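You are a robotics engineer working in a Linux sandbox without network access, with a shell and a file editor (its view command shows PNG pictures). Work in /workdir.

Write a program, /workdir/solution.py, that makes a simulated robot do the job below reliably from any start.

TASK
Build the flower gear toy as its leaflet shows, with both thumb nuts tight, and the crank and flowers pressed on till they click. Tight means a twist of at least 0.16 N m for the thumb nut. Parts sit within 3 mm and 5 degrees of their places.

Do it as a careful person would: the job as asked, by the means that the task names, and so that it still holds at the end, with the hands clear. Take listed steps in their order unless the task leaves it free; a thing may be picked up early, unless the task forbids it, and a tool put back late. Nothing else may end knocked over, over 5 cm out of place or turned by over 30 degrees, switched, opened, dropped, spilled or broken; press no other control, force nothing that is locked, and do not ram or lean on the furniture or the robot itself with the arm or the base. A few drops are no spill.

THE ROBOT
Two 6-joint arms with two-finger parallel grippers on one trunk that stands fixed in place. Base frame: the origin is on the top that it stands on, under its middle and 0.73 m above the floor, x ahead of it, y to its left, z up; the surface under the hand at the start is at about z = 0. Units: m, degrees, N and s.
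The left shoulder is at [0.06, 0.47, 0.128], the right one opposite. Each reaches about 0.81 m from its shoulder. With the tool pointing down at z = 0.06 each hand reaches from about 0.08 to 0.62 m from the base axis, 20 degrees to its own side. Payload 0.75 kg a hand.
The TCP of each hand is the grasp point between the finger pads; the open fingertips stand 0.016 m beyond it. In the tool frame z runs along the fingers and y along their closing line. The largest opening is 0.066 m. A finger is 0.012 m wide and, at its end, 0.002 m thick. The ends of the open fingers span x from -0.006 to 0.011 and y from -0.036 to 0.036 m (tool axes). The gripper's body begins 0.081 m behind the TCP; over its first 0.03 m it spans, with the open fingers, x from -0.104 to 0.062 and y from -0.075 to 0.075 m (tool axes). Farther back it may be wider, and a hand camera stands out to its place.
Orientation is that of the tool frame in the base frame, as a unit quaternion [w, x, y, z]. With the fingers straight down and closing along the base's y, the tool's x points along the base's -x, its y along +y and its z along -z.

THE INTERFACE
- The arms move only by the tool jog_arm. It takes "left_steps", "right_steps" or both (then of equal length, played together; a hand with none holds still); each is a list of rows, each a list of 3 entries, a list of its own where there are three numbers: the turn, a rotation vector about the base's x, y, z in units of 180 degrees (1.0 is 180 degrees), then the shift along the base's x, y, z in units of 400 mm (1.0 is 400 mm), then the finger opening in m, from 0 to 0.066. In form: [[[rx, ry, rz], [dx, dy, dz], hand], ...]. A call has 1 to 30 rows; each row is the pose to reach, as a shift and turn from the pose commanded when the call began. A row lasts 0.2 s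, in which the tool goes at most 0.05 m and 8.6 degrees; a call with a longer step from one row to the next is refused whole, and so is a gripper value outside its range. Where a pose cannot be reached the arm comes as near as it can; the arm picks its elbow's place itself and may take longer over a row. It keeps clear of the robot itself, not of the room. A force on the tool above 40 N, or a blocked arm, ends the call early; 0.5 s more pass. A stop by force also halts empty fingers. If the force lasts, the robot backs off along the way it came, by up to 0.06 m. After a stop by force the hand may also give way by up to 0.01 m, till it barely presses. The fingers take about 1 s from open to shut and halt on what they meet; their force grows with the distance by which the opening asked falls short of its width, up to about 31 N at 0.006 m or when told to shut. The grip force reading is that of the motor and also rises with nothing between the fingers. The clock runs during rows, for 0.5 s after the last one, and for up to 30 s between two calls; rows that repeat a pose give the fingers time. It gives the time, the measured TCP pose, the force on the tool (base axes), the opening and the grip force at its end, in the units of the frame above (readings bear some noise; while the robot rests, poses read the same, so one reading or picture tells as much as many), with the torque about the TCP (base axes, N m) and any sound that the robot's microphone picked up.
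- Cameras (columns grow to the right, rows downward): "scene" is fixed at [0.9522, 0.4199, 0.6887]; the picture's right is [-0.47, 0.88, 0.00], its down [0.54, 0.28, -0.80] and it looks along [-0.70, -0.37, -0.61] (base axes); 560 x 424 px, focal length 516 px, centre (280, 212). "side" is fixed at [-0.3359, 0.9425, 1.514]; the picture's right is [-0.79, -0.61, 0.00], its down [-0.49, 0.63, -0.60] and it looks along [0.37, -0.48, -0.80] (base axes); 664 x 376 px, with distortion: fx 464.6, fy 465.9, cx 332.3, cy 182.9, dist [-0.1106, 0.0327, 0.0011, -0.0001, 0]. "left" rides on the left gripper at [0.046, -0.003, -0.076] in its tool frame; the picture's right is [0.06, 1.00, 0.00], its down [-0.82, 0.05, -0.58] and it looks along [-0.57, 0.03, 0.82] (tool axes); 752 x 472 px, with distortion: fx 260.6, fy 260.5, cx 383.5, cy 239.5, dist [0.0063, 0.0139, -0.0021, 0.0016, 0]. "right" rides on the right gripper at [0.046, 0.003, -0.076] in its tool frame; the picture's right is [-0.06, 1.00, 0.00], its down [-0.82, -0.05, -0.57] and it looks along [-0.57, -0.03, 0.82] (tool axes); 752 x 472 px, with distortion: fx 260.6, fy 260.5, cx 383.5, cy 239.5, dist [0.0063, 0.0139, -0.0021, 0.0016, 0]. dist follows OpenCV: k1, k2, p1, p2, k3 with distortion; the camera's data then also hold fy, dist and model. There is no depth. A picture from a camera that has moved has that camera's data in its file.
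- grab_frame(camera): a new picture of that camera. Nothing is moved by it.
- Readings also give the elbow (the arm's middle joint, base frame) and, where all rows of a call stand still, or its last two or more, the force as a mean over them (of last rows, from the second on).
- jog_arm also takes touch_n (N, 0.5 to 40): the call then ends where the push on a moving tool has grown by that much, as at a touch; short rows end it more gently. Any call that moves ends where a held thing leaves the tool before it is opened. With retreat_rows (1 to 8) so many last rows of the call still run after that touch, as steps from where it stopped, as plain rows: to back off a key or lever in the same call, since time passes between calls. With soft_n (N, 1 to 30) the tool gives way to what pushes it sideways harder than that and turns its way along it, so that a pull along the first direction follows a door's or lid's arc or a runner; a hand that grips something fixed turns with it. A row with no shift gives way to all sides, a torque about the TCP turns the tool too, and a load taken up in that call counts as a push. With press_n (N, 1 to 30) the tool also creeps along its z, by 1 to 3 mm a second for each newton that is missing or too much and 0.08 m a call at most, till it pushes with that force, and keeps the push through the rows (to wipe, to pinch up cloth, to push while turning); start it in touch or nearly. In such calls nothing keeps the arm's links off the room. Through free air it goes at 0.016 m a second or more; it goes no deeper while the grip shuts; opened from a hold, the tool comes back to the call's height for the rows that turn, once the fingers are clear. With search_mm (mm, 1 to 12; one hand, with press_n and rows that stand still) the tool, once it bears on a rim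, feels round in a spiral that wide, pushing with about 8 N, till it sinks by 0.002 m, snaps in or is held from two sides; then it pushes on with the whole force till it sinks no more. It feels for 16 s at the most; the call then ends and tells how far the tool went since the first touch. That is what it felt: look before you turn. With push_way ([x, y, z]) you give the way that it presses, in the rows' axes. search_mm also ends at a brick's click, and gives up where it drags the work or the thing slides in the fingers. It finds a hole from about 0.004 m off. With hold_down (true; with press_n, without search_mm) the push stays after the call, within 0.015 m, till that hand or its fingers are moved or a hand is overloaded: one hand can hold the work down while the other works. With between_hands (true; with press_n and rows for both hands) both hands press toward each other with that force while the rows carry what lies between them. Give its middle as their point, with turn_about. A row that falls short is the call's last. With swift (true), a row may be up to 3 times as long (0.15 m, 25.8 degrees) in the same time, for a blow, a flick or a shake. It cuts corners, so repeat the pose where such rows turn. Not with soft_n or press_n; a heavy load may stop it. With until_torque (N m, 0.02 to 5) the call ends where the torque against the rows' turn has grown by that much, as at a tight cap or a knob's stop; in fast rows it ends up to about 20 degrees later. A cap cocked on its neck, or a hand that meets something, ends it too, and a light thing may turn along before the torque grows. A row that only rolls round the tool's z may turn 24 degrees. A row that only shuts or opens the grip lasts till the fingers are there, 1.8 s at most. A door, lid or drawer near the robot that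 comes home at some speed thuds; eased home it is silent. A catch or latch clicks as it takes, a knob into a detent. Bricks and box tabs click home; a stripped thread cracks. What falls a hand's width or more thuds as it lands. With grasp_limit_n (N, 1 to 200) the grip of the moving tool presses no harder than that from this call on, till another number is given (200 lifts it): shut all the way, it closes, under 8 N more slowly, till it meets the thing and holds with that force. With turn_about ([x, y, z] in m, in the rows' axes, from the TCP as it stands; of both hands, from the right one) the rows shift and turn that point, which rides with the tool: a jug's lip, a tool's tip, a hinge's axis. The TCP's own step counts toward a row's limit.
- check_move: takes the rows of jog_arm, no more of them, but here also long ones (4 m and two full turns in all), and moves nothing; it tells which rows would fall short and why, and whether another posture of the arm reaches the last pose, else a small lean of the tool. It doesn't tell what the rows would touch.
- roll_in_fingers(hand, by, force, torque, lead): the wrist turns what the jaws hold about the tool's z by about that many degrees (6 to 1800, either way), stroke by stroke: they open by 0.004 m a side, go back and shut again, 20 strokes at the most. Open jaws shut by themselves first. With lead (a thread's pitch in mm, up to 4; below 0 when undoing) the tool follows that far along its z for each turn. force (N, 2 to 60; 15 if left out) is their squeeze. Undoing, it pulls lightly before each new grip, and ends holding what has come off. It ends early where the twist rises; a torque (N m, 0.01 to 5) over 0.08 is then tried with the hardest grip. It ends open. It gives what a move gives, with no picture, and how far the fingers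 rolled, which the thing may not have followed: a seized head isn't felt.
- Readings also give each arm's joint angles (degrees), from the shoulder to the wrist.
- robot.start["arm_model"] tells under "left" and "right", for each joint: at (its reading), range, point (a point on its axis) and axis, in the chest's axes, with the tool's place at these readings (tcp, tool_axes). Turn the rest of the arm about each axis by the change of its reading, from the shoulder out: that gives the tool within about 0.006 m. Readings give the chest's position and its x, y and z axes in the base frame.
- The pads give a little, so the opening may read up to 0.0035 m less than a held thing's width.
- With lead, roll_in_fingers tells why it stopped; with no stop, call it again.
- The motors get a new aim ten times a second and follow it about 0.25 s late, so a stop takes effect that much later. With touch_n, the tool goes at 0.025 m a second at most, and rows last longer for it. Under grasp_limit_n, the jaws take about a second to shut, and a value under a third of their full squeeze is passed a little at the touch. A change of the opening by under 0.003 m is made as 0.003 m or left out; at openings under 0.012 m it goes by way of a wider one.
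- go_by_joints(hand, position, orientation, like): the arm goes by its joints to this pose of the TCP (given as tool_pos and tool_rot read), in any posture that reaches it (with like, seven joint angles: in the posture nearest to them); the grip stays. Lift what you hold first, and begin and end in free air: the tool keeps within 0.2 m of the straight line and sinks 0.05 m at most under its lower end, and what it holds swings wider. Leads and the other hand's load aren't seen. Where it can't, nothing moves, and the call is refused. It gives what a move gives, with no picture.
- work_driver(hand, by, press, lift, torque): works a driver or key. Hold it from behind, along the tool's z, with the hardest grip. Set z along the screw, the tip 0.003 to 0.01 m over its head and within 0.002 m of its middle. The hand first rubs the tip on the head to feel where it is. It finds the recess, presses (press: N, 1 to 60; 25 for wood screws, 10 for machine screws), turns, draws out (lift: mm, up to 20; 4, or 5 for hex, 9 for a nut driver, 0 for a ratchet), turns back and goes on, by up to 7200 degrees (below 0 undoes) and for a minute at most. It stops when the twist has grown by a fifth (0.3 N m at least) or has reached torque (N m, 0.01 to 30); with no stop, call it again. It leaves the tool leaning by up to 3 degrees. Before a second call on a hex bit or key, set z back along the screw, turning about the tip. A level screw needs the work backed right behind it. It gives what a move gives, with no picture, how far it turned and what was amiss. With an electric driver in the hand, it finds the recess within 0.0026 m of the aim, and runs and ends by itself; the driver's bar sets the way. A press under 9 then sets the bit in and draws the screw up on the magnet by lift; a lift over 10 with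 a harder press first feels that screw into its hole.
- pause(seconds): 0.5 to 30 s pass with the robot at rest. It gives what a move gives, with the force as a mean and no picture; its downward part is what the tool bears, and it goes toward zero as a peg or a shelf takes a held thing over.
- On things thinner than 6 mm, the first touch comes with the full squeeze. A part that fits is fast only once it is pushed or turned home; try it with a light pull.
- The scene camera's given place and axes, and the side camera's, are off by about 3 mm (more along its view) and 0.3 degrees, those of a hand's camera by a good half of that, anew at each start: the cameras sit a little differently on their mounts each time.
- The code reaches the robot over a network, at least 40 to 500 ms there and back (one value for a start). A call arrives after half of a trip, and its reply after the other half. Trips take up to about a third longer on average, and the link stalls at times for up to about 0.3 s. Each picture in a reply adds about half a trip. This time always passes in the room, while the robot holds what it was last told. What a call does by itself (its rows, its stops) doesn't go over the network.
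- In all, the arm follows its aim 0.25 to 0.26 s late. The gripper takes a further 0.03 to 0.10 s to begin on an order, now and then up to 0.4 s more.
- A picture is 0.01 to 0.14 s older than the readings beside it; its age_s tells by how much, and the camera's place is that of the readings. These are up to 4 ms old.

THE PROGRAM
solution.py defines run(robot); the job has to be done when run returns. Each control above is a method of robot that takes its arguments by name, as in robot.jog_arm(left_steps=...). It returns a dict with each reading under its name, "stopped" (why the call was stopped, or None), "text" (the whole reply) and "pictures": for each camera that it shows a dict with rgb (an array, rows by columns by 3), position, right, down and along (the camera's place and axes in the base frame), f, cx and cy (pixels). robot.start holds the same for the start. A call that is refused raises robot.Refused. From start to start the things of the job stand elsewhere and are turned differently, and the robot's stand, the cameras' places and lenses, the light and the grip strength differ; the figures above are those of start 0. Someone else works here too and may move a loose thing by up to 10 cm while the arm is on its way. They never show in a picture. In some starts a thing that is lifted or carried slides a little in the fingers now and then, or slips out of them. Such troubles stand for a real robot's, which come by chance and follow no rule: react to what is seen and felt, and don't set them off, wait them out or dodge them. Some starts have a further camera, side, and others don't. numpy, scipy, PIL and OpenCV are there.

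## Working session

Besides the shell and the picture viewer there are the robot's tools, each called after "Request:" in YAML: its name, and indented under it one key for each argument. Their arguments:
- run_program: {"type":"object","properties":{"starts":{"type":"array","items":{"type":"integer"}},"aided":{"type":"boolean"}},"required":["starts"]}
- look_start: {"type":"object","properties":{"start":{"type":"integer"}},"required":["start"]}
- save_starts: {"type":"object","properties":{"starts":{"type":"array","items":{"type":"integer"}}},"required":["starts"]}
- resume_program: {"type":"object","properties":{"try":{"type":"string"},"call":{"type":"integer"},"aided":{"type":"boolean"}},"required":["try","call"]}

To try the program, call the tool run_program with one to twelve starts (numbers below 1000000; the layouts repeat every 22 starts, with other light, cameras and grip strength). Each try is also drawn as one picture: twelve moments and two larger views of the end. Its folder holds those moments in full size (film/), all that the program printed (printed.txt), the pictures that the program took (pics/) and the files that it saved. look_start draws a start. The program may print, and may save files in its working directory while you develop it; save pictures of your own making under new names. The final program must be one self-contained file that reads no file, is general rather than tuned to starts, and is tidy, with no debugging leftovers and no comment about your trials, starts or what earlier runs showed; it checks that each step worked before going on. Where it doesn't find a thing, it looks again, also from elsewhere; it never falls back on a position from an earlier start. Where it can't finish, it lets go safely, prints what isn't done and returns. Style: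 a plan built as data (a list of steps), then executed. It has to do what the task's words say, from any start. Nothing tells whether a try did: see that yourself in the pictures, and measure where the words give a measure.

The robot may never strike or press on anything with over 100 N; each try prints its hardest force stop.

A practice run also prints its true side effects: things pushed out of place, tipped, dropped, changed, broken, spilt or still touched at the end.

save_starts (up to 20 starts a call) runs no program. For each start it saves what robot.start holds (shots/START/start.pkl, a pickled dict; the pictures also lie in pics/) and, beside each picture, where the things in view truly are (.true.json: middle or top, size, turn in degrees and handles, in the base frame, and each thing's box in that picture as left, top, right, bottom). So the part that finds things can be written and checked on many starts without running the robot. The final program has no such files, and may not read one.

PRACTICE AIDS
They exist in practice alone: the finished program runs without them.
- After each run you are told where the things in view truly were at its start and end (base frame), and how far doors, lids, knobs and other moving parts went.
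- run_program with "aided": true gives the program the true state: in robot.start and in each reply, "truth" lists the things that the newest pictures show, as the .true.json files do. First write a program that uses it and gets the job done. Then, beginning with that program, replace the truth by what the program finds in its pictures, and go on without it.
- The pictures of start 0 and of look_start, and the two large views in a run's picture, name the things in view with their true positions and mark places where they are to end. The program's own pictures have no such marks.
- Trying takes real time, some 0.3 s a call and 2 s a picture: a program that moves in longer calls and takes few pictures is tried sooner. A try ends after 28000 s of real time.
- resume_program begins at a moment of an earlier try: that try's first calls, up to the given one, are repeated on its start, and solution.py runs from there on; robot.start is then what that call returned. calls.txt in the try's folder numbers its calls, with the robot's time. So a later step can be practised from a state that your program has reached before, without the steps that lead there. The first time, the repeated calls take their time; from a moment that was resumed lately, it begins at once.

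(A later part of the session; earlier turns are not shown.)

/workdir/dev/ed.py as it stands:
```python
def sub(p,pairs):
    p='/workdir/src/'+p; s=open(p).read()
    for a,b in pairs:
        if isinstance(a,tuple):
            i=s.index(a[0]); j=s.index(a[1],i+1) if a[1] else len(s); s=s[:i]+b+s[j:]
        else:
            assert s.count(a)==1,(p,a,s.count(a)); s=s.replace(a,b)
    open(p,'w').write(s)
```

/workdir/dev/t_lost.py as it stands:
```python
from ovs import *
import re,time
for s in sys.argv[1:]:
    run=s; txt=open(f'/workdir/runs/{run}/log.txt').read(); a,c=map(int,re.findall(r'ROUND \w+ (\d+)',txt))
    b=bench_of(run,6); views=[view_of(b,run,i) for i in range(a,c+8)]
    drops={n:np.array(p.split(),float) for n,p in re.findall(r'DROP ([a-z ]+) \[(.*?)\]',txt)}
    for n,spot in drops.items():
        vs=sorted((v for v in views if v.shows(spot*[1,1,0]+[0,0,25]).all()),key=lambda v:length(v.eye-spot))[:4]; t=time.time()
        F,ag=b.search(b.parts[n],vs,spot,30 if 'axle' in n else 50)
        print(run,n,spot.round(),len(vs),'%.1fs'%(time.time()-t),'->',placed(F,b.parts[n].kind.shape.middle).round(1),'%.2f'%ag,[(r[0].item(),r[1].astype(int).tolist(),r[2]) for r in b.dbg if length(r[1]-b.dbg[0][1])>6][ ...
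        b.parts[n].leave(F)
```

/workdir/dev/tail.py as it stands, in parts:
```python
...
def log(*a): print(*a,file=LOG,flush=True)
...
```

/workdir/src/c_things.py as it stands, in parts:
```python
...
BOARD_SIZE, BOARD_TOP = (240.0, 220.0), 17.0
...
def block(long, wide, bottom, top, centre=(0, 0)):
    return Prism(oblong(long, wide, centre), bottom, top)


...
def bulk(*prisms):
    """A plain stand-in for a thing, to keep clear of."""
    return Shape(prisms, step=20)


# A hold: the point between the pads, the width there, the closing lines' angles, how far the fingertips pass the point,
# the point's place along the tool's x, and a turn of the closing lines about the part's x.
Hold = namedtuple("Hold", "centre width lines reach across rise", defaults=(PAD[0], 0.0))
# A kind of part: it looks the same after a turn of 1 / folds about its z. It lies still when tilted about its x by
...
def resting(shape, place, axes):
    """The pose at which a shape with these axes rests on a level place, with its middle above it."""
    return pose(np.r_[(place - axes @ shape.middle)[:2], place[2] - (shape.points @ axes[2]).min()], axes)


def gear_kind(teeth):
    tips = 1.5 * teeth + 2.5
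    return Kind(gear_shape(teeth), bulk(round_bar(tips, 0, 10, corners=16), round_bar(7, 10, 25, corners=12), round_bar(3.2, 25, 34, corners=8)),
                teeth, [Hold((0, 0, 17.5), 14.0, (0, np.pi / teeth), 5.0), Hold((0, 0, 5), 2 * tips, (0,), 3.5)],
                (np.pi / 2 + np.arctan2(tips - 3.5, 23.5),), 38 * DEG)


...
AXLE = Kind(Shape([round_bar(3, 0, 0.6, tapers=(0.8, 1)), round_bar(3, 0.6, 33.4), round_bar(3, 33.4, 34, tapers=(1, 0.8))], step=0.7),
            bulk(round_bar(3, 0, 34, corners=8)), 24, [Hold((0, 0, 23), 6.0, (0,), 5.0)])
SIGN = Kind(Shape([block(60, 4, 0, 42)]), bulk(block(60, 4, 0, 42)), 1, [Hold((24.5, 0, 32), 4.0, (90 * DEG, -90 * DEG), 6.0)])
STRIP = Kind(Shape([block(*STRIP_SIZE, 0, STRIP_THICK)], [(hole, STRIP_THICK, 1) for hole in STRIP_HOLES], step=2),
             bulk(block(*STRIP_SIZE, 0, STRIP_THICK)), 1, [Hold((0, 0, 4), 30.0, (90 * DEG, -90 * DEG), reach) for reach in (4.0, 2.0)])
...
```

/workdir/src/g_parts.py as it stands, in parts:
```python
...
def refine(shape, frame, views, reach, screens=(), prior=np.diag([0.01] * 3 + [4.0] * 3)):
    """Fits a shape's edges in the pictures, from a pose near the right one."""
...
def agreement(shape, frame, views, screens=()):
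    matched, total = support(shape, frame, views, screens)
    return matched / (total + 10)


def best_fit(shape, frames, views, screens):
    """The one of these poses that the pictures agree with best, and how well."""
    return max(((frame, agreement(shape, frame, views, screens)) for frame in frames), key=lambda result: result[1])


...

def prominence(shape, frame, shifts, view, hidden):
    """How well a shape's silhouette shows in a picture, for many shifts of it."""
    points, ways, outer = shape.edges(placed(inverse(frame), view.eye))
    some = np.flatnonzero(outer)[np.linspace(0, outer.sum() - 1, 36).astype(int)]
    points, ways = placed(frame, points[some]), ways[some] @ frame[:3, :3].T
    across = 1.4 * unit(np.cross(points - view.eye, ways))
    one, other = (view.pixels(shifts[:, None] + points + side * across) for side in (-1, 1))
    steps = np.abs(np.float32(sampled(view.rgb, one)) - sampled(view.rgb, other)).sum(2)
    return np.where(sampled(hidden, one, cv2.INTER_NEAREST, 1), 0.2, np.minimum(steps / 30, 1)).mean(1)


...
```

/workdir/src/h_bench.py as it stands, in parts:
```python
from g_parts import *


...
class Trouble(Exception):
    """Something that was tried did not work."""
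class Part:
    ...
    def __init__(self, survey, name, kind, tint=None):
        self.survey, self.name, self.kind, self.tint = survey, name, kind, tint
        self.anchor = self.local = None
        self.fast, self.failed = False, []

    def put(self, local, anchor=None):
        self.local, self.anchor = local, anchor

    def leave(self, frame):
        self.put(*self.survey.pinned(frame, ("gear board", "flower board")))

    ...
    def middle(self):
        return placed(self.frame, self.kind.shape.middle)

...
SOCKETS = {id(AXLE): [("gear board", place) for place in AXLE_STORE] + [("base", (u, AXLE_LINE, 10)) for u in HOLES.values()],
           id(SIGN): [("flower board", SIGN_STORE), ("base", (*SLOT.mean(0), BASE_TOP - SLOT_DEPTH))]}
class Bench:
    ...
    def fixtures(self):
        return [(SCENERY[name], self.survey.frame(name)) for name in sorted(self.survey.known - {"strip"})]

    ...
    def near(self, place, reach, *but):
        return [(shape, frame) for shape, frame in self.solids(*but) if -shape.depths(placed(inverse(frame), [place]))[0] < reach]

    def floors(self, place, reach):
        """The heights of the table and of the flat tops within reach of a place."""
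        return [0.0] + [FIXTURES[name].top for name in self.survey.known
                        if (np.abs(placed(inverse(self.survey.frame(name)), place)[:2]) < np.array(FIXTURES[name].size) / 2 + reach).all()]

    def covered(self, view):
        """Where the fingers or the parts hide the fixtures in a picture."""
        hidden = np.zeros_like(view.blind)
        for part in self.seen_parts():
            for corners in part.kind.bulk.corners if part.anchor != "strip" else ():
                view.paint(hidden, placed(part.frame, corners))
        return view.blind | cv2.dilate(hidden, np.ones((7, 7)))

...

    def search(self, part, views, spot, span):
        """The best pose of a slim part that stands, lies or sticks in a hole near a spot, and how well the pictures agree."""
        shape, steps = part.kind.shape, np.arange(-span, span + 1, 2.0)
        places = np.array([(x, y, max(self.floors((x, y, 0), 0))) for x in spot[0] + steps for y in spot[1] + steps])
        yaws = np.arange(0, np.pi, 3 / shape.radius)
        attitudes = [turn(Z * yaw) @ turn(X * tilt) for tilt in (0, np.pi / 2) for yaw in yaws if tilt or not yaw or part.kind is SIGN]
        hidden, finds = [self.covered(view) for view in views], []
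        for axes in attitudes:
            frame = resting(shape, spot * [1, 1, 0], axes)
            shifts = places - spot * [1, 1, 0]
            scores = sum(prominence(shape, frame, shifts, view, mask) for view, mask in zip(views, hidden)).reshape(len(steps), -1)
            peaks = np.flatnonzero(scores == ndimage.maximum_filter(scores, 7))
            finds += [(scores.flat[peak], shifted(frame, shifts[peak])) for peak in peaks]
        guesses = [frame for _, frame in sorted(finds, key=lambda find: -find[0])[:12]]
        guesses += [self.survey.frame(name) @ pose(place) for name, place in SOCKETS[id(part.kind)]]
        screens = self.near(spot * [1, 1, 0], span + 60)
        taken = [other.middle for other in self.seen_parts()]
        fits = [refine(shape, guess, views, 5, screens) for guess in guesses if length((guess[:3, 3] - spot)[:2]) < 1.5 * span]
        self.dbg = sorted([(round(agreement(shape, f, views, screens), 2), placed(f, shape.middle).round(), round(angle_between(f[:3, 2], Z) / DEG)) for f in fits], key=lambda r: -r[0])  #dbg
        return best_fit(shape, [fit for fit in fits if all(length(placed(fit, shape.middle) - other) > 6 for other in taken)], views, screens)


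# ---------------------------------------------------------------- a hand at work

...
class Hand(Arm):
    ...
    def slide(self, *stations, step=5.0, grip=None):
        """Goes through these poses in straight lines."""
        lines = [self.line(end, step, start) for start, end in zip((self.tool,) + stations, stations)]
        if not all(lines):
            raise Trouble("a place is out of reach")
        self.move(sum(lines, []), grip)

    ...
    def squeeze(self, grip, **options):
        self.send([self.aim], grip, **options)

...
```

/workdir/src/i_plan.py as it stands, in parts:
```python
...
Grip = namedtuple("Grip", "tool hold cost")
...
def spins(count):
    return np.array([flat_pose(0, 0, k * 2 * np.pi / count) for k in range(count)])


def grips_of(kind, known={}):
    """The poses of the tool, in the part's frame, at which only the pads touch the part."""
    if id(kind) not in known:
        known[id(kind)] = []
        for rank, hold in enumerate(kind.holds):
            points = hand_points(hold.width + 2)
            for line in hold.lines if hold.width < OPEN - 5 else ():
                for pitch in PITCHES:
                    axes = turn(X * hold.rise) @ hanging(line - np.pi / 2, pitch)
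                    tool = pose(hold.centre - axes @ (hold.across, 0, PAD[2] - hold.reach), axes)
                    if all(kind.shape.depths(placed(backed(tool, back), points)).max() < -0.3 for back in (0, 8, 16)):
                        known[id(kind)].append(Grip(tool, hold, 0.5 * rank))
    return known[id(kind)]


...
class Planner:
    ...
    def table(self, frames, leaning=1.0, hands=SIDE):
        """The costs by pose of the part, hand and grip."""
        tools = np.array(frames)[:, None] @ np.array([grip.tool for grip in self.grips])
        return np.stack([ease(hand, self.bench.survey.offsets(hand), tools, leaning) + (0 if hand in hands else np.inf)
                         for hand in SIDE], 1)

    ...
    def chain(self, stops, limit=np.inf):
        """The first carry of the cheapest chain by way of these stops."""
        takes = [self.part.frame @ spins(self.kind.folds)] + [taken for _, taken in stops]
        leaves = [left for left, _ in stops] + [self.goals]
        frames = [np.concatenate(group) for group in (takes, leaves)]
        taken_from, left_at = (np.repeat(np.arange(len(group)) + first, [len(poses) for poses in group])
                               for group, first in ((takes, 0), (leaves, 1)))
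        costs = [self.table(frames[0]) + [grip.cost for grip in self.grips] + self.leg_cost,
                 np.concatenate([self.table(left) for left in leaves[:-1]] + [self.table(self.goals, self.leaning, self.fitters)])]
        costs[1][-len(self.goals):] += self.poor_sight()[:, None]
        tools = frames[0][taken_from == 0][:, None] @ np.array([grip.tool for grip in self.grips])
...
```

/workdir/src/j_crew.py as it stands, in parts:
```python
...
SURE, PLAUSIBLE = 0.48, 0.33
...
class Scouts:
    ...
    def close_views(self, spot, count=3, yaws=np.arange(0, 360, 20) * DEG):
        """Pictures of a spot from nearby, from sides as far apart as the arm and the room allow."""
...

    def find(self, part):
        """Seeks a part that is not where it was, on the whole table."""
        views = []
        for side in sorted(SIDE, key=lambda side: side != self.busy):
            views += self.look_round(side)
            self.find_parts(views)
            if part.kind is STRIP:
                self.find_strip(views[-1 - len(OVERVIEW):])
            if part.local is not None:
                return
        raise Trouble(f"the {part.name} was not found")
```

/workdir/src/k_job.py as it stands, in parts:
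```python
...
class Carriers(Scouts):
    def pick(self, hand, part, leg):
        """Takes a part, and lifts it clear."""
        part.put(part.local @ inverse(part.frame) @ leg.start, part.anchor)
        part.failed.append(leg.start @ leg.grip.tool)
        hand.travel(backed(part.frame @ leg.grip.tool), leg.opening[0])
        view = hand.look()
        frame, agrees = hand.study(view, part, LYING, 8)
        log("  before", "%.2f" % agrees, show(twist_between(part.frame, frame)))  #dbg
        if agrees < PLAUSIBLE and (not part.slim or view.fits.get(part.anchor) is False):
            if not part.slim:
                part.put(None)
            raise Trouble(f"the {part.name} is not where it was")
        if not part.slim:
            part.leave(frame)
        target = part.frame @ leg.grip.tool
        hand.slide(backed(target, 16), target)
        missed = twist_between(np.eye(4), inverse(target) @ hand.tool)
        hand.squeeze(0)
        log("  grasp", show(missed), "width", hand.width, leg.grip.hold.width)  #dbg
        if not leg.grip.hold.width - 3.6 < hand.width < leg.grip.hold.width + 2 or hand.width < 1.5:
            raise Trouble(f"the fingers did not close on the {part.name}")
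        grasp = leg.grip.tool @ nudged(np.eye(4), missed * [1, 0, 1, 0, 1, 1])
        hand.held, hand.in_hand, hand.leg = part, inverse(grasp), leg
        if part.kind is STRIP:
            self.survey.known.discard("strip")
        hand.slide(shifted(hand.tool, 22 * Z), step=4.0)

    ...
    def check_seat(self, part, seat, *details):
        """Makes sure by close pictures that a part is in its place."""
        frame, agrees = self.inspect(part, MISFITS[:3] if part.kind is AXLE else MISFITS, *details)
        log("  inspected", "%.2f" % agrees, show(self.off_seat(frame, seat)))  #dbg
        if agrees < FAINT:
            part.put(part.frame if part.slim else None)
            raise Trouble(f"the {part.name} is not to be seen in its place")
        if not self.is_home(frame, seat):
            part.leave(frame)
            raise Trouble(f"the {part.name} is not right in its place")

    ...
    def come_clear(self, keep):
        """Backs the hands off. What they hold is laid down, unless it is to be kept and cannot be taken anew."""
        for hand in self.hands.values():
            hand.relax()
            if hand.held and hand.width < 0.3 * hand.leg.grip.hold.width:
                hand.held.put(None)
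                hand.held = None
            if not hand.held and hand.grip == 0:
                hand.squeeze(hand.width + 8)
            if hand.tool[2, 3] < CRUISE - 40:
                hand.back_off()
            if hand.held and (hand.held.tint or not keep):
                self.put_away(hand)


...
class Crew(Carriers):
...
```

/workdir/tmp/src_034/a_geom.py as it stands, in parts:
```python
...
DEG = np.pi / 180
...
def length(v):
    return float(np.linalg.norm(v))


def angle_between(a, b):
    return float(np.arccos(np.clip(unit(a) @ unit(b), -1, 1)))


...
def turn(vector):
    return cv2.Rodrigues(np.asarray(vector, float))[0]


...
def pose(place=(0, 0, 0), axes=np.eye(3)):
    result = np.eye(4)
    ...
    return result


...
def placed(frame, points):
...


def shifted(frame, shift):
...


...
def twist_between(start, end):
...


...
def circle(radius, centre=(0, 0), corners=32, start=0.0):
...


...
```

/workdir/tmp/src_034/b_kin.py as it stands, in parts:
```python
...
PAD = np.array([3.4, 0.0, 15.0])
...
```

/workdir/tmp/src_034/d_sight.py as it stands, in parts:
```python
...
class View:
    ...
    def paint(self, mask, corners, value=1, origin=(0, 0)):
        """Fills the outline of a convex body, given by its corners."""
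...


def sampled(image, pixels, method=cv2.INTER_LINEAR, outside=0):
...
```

```bash
cd /workdir/dev; python3 - <<'EOF'
from ed import sub
sub('g_parts.py',[("def prominence(shape, frame, shifts, view, hidden):","def prominence(shape, frame, shifts, view):"),("np.where(sampled(hidden, one,","np.where(sampled(view.blind, one,")])
sub('h_bench.py',[("from g_parts import *","from g_parts import *\nfrom copy import copy"),
(("    def search(self, part","# ---------------------------------------------------------------- a hand at work"),'''    def uncluttered(self, view):
        """A copy of a picture that is blind to the known parts and to the fixtures' rims."""
        view, (whole, tops) = copy(view), np.zeros((2,) + view.blind.shape, np.uint8)
        for shape, frame in self.fixtures():
            view.paint(whole, placed(frame, shape.corners[0]))
            view.paint(tops, placed(frame, shape.corners[0][4:]))
        view.blind = self.covered(view) | cv2.dilate(whole, np.ones((5, 5))) & (1 - cv2.erode(tops, np.ones((5, 5))))
        return view

    def search(self, part, views, spot, span):
        """The best pose of a slim part that stands, lies or sticks in a hole near a spot, and how well the pictures agree."""
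        shape, views, spot = part.kind.shape, [self.uncluttered(view) for view in views], spot * [1, 1, 0]
        steps, yaws = np.arange(-span, span + 1, 2.0), np.arange(0, np.pi, 3 / shape.radius)
        shifts = np.array([(x, y, max(self.floors(spot + (x, y, 0), 0))) for x in steps for y in steps])
        finds = []
        for yaw, tilt in [(yaw, np.pi / 2) for yaw in yaws] + [(yaw, 0) for yaw in yaws[yaws < 2 * np.pi / part.kind.folds]]:
            frame = resting(shape, spot, turn(Z * yaw) @ turn(X * tilt))
            scores = sum(prominence(shape, frame, shifts, view) for view in views).reshape(len(steps), -1)
            finds += [(scores.flat[peak], shifted(frame, shifts[peak])) for peak in np.flatnonzero(scores == ndimage.maximum_filter(scores, 7))]
        guesses = [frame for _, frame in sorted(finds, key=lambda find: -find[0])[:12]]
        sockets = [self.survey.frame(name) @ pose(place) for name, place in SOCKETS[id(part.kind)]]
        guesses += [frame for frame in sockets if length((frame[:3, 3] - spot)[:2]) < 1.5 * span]
        screens = self.near(spot, span + 60)
        fits = [refine(shape, guess, views, 5, screens) for guess in guesses]
        self.dbg = sorted([(round(agreement(shape, f, views, screens), 2), placed(f, shape.middle).round(), round(angle_between(f[:3, 2], Z) / DEG)) for f in fits], key=lambda r: -r[0])  #dbg
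        return best_fit(shape, fits, views, screens)


''')])
EOF
python3 t_lost.py 042_start132 042_start133 042_start134 042_start135
```

```text
042_start132 green axle [228. 374.  27.] 4 0.9s -> [229.  373.   21.5] 0.49 [(0.4, [228, 373, 31], 4), (0.4, [228, 373, 31], 4)] 2
042_start132 yellow axle [220. 300.  37.] 4 1.0s -> [219.8 299.3  34.2] 0.64 [(0.39, [229, 292, 13], 10), (0.33, [218, 301, 20], 107)] 1
042_start132 pink axle [186. 153.  56.] 3 0.7s -> [186.6 154.4  17.4] 0.70 [(0.38, [190, 169, 4], 87), (0.38, [190, 169, 4], 87)] 1
042_start132 red axle [307.  28.  45.] 4 0.8s -> [307.7  28.3  40.7] 0.66 [(0.44, [314, 14, 24], 98), (0.43, [314, 15, 24], 98)] 1
042_start132 sign [ 247. -397.   27.] 4 4.7s -> [ 224.3 -403.6   18.8] 0.87 [(0.47, [218, -394, 19], 94), (0.32, [202, -394, 26], 13)] 91
042_start133 green axle [225. 370.  26.] 4 1.0s -> [227.6 369.1  21.4] 0.50 [(0.4, [227, 329, 15], 0), (0.37, [227, 369, 29], 6)] 4
042_start133 yellow axle [219. 296.  36.] 4 1.0s -> [220.3 295.7  34.4] 0.54 [(0.36, [227, 289, 14], 8), (0.3, [224, 315, 16], 91)] 1
042_start133 pink axle [184. 147.  57.] 3 0.7s -> [182.1 145.3  17.4] 0.67 [(0.38, [185, 159, 4], 89), (0.38, [185, 159, 4], 89)] 0
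042_start133 red axle [304.  13.  43.] 4 0.9s -> [303.2  11.6  41. ] 0.58 [(0.35, [300, 6, 22], 10), (0.33, [306, 19, 27], 73)] 0
042_start133 sign [ 244. -429.   26.] 4 4.3s -> [ 243.9 -429.7   31.9] 0.68 [(0.52, [243, -421, 36], 2), (0.46, [244, -453, 35], 3)] 12
042_start134 green axle [205. 361.  29.] 4 0.9s -> [207.1 362.5  21.1] 0.38 [(0.37, [210, 321, 13], 5), (0.27, [209, 372, 26], 51)] 2
042_start134 yellow axle [206. 287.  37.] 4 1.1s -> [206.3 288.1  34.3] 0.52 [(0.37, [210, 321, 13], 5), (0.33, [204, 292, 20], 107)] 1
042_start134 pink axle [177. 141.  57.] 3 0.6s -> [177.1 141.7  19.3] 0.67 [(0.35, [182, 128, 1], 103), (0.34, [180, 156, 3], 96)] 1
042_start134 red axle [301.  21.  44.] 4 0.9s -> [300.4  19.9  41.1] 0.58 [(0.39, [295, 18, 28], 8), (0.33, [302, 31, 23], 98)] 0
042_start134 sign [ 245. -402.   28.] 4 4.3s -> [ 223.3 -404.9   19.1] 0.83 [(0.4, [243, -401, 9], 10), (0.26, [245, -406, 43], 4)] 90
042_start135 green axle [227. 419.  27.] 4 0.9s -> [227.1 419.3  22. ] 0.49 [(0.41, [227, 418, 32], 7), (0.4, [227, 419, 32], 5)] 2
042_start135 yellow axle [217. 347.  37.] 4 1.0s -> [217.  347.   33.9] 0.59 [(0.37, [213, 342, 19], 105), (0.31, [227, 340, 15], 3)] 1
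042_start135 pink axle [183. 201.  56.] 2 0.5s -> [183.8 201.4  17.1] 0.64 [(0.21, [188, 216, 4], 86), (0.19, [196, 234, -4], 116)] 0
042_start135 red axle [311.  86.  45.] 4 0.9s -> [311.1  86.6  41.2] 0.64 [(0.51, [309, 96, 20], 109), (0.42, [305, 82, 22], 8)] 1
042_start135 sign [ 234. -352.   26.] 4 4.4s -> [ 231.5 -352.9   31.8] 0.83 [(0.36, [229, -350, 37], 3), (0.3, [236, -364, 32], 1)] 12
```

```bash
cd /workdir/dev; python3 - <<'EOF'
from ed import sub
sub('c_things.py',[("""# the point's place along the tool's x, and a turn of the closing lines about the part's x.
Hold = namedtuple("Hold", "centre width lines reach across rise", defaults=(PAD[0], 0.0))""",
"""# the point's place along the tool's x, a turn of the closing lines about the part's x, and a cost if it is a makeshift.
Hold = namedtuple("Hold", "centre width lines reach across rise cost", defaults=(PAD[0], 0.0, 0.0))"""),
("24, [Hold((0, 0, 23), 6.0, (0,), 5.0)])","24, [Hold((0, 0, 23), 6.0, (0,), 5.0), Hold((0, 0, 25), 6.0, (0,), -1.0, cost=6.0)])"),
("bulk(block(60, 4, 0, 42)), 1, [Hold((24.5, 0, 32), 4.0, (90 * DEG, -90 * DEG), 6.0)])",
"bulk(block(60, 4, 0, 42)), 1,\n            [Hold((24.5, 0, 32), 4.0, (90 * DEG, -90 * DEG), 6.0), Hold((0, 0, 30), 60.0, (0, np.pi), -2.3, cost=10.0)])"),
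("def gear_kind(teeth):",'''def flips(shape):
    """No turn, and the half turns about the three axes through a shape's middle."""
    return np.array([pose(shape.middle) @ pose(axes=turn(np.pi * axis)) @ pose(-shape.middle) for axis in (0 * Z, X, Y, Z)])


def gear_kind(teeth):''')])
sub('i_plan.py',[("Grip(tool, hold, 0.5 * rank)","Grip(tool, hold, 0.5 * rank + hold.cost)"),
("""        takes = [self.part.frame @ spins(self.kind.folds)] + [taken for _, taken in stops]""",
"""        ends = flips(self.kind.shape)[:2 if self.kind is AXLE else 1, None]
        takes = [np.concatenate(self.part.frame @ ends @ spins(self.kind.folds))] + [taken for _, taken in stops]""")])
sub('h_bench.py',[("self.anchor = self.local = None","self.anchor = self.local = self.lost_at = None"),
("""    def leave(self, frame):""","""    def lose(self):
        self.lost_at, self.local, self.anchor = self.frame, None, None

    def leave(self, frame):""")])
sub('j_crew.py',[('''    def find(self, part):
        """Seeks a part that is not where it was, on the whole table."""
        views = []
''','''    def find_fallen(self, part):
        """Seeks a slim part where it was lost, and then round about. It is taken to have toppled over its foot."""
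        shape, best = part.kind.shape, (None, PLAUSIBLE)
        for beside in np.r_[[(0, 0)], circle(80, corners=6)]:
            spot = np.r_[part.lost_at[:2, 3] + beside, BOARD_TOP]
            views = self.close_views(spot)
            if len(views) > 1:
                best = max(best, self.bench.search(part, views, spot, 46), key=lambda result: result[1])
                log("  fallen", spot, [(r[0], r[1], r[2]) for r in self.bench.dbg if r is self.bench.dbg[0] or length(r[1] - self.bench.dbg[0][1]) > 6][:3])  #dbg
            if best[1] > SURE:
                break
        if best[0] is None:
            raise Trouble(f"the {part.name} was not found")
        part.leave(min(best[0] @ flips(shape), key=lambda twin: length(twist_between(part.lost_at, twin) * [1, 1, 0, 20, 20, 20])))

    def find(self, part):
        """Seeks a part that is not where it was, on the whole table."""
        if part.slim:
            return self.find_fallen(part)
        views = []
''')])
s=open('/workdir/src/k_job.py').read()
s=s.replace("part.put(part.frame if part.slim else None)","part.lose()").replace("part.put(None)","part.lose()").replace("hand.held.put(None)","hand.held.lose()")
open('/workdir/src/k_job.py','w').write(s)
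sub('k_job.py',[("""or hand.width < 1.5:
""","""or hand.width < 1.5:
            if part.slim:
                part.lose()
""")])
EOF
grep -n "lose()\|put(None" ../src/*.py
cat > exp9.py <<'EOF'
_pick=Crew.pick; DONE=set()
def pick(self,hand,part,leg):
    _pick(self,hand,part,leg)
    how={'green axle':((0,0,0),0),'red axle':((-6,14,5),35),'yellow axle':((-45,-20,25),-40),'blue axle':((-30,-120,40),60),'pink axle':((4,3,0),0),'sign':((3,0,0),0)}.get(part.name)
    if how and part.name not in DONE:
        DONE.add(part.name); T=shifted(hand.tool,np.array(how[0],float))
        hand.slide(T,T@pose(axes=turn(Y*how[1]*DEG)),step=20.0); hand.squeeze(10); hand.squeeze(18); log('DROP',part.name,part.frame[:3,3])
        hand.slide(shifted(hand.tool,30*Z)); hand.squeeze(0); raise Trouble('dropped on purpose')
Crew.pick=pick
PLAN=PLAN[:6]+PLAN[-1:]
EOF
cd ..; python3 dev/build.py exp=exp9; cd dev; timeout 500 python3 t_plan2.py 1 040_start113 040_start117 040_start120
```

```text
../src/k_job.py:54:                part.lose()
../src/k_job.py:65:                part.lose()
../src/k_job.py:119:            part.lose()
../src/k_job.py:209:            part.lose()
../src/k_job.py:240:                hand.held.lose()
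../src/k_job.py:304:                part.lose()
2343 lines
040_start113 3 ["red flower [ 484. -423.   11.] ['23.5/3']", "pink flower [ 433. -148.   17.] ['21.0/3']", "crank [ 313. -199.   25.] ['20.7/2']"]
040_start117 7 ["crank [ 427. -410.   14.] ['25.0/2']"]
040_start120 10 ["crank [ 333. -347.   25.] ['19.4/1']"]
```

```bash
cd /workdir; ls; ls dev src; wc -l src/* solution.py; cat dev/build.py; cat dev/exp9.py
```

```text
dev
pics
runs
shots
solution.py
src
start0
tmp
dev:
__pycache__
bias.py
build.py
colstat.py
crops.py
ed.py
exp1.py
exp2.py
exp3.py
exp4.py
exp5.py
exp6.py
exp7.py
exp8.py
exp9.py
exp_common.py
exp_data.py
find1.py
find2.py
fit2.py
fitdims.py
fitdims_min.py
fric.py
geo0.py
hyp.py
leaf.py
lib0.py
mont.py
off.py
ov.py
ovs.py
pecks.py
pegs.py
play.py
rec.py
showparts.py
sim0.py
slides.py
stats.py
stiff.py
t1.py
t_62.py
t_aim.py
t_axle.py
t_axle2.py
t_axle3.py
t_axle4.py
t_axle5.py
t_axle6.py
t_axle7.py
t_bias.py
t_bloom.py
t_bloom2.py
t_body.py
t_body2.py
t_crank.py
t_cross.py
t_dims.py
t_dims2.py
t_dims3.py
t_drift.py
t_fit.py
t_foot.py
t_gain.py
t_gain2.py
t_held.py
t_leaf.py
t_lost.py
t_mask.py
t_nut.py
t_nuts.py
t_ov.py
t_plan.py
t_plan2.py
t_reach.py
t_res.py
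t_res2.py
t_roll.py
t_scatter.py
t_seq.py
t_sign.py
t_sign2.py
t_sign3.py
tail.py
torq.py

src:
__pycache__
a_geom.py
b_kin.py
c_things.py
d_sight.py
e_survey.py
f_arm.py
g_parts.py
h_bench.py
head.txt
i_plan.py
j_crew.py
k_job.py
      0 src/__pycache__
    178 src/a_geom.py
    115 src/b_kin.py
    104 src/c_things.py
    120 src/d_sight.py
    228 src/e_survey.py
    132 src/f_arm.py
    267 src/g_parts.py
    271 src/h_bench.py
      5 src/head.txt
    180 src/i_plan.py
    196 src/j_crew.py
    492 src/k_job.py
   2342 solution.py
   4630 total
"""python3 dev/build.py [final | resume RUN STEP] [stop=N]"""
import sys,glob,re
args=sys.argv[1:]; final='final' in args
imports=[]; body=[]
for f in sorted(glob.glob('/workdir/src/[a-z]_*.py')):
    lines=[]
    for l in open(f).read().split('\n'):
        if re.match(r'from [a-z]_\w+ import \*',l): continue
        if re.match(r'(import|from) ',l): imports.append(l); continue
        if final and l.rstrip().endswith('#dbg'): continue
        lines.append(l)
    body.append('\n'.join(lines).strip('\n'))
imports=list(dict.fromkeys(imports))
std=[i for i in imports if re.search(r'collections|contextlib|itertools|functools|dataclasses',i)]; rest=sorted((i for i in imports if i not in std),key=lambda i:(i.startswith('from'),i))
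head=open('/workdir/src/head.txt').read() if glob.glob('/workdir/src/head.txt') else ''
text=head+'\n'.join(std)+'\n\n'+'\n'.join(rest)+'\n\n'+'\n\n\n'.join(body)+'\n'
if not final:
    opts=dict(a.split('=') for a in args if '=' in a)
    text+='\nOPTS=%r\n'%opts+open('/workdir/dev/tail.py').read()
    if 'exp' in opts: text+='\n'+open('/workdir/dev/%s.py'%opts['exp']).read()
open('/workdir/solution.py','w').write(text); compile(text,'solution.py','exec'); print(len(text.split('\n')),'lines')
_pick=Crew.pick; DONE=set()
def pick(self,hand,part,leg):
    _pick(self,hand,part,leg)
    how={'green axle':((0,0,0),0),'red axle':((-6,14,5),35),'yellow axle':((-45,-20,25),-40),'blue axle':((-30,-120,40),60),'pink axle':((4,3,0),0),'sign':((3,0,0),0)}.get(part.name)
    if how and part.name not in DONE:
        DONE.add(part.name); T=shifted(hand.tool,np.array(how[0],float))
        hand.slide(T,T@pose(axes=turn(Y*how[1]*DEG)),step=20.0); hand.squeeze(10); hand.squeeze(18); log('DROP',part.name,part.frame[:3,3])
        hand.slide(shifted(hand.tool,30*Z)); hand.squeeze(0); raise Trouble('dropped on purpose')
Crew.pick=pick
PLAN=PLAN[:6]+PLAN[-1:]wc: src/__pycache__: Is a directory
```

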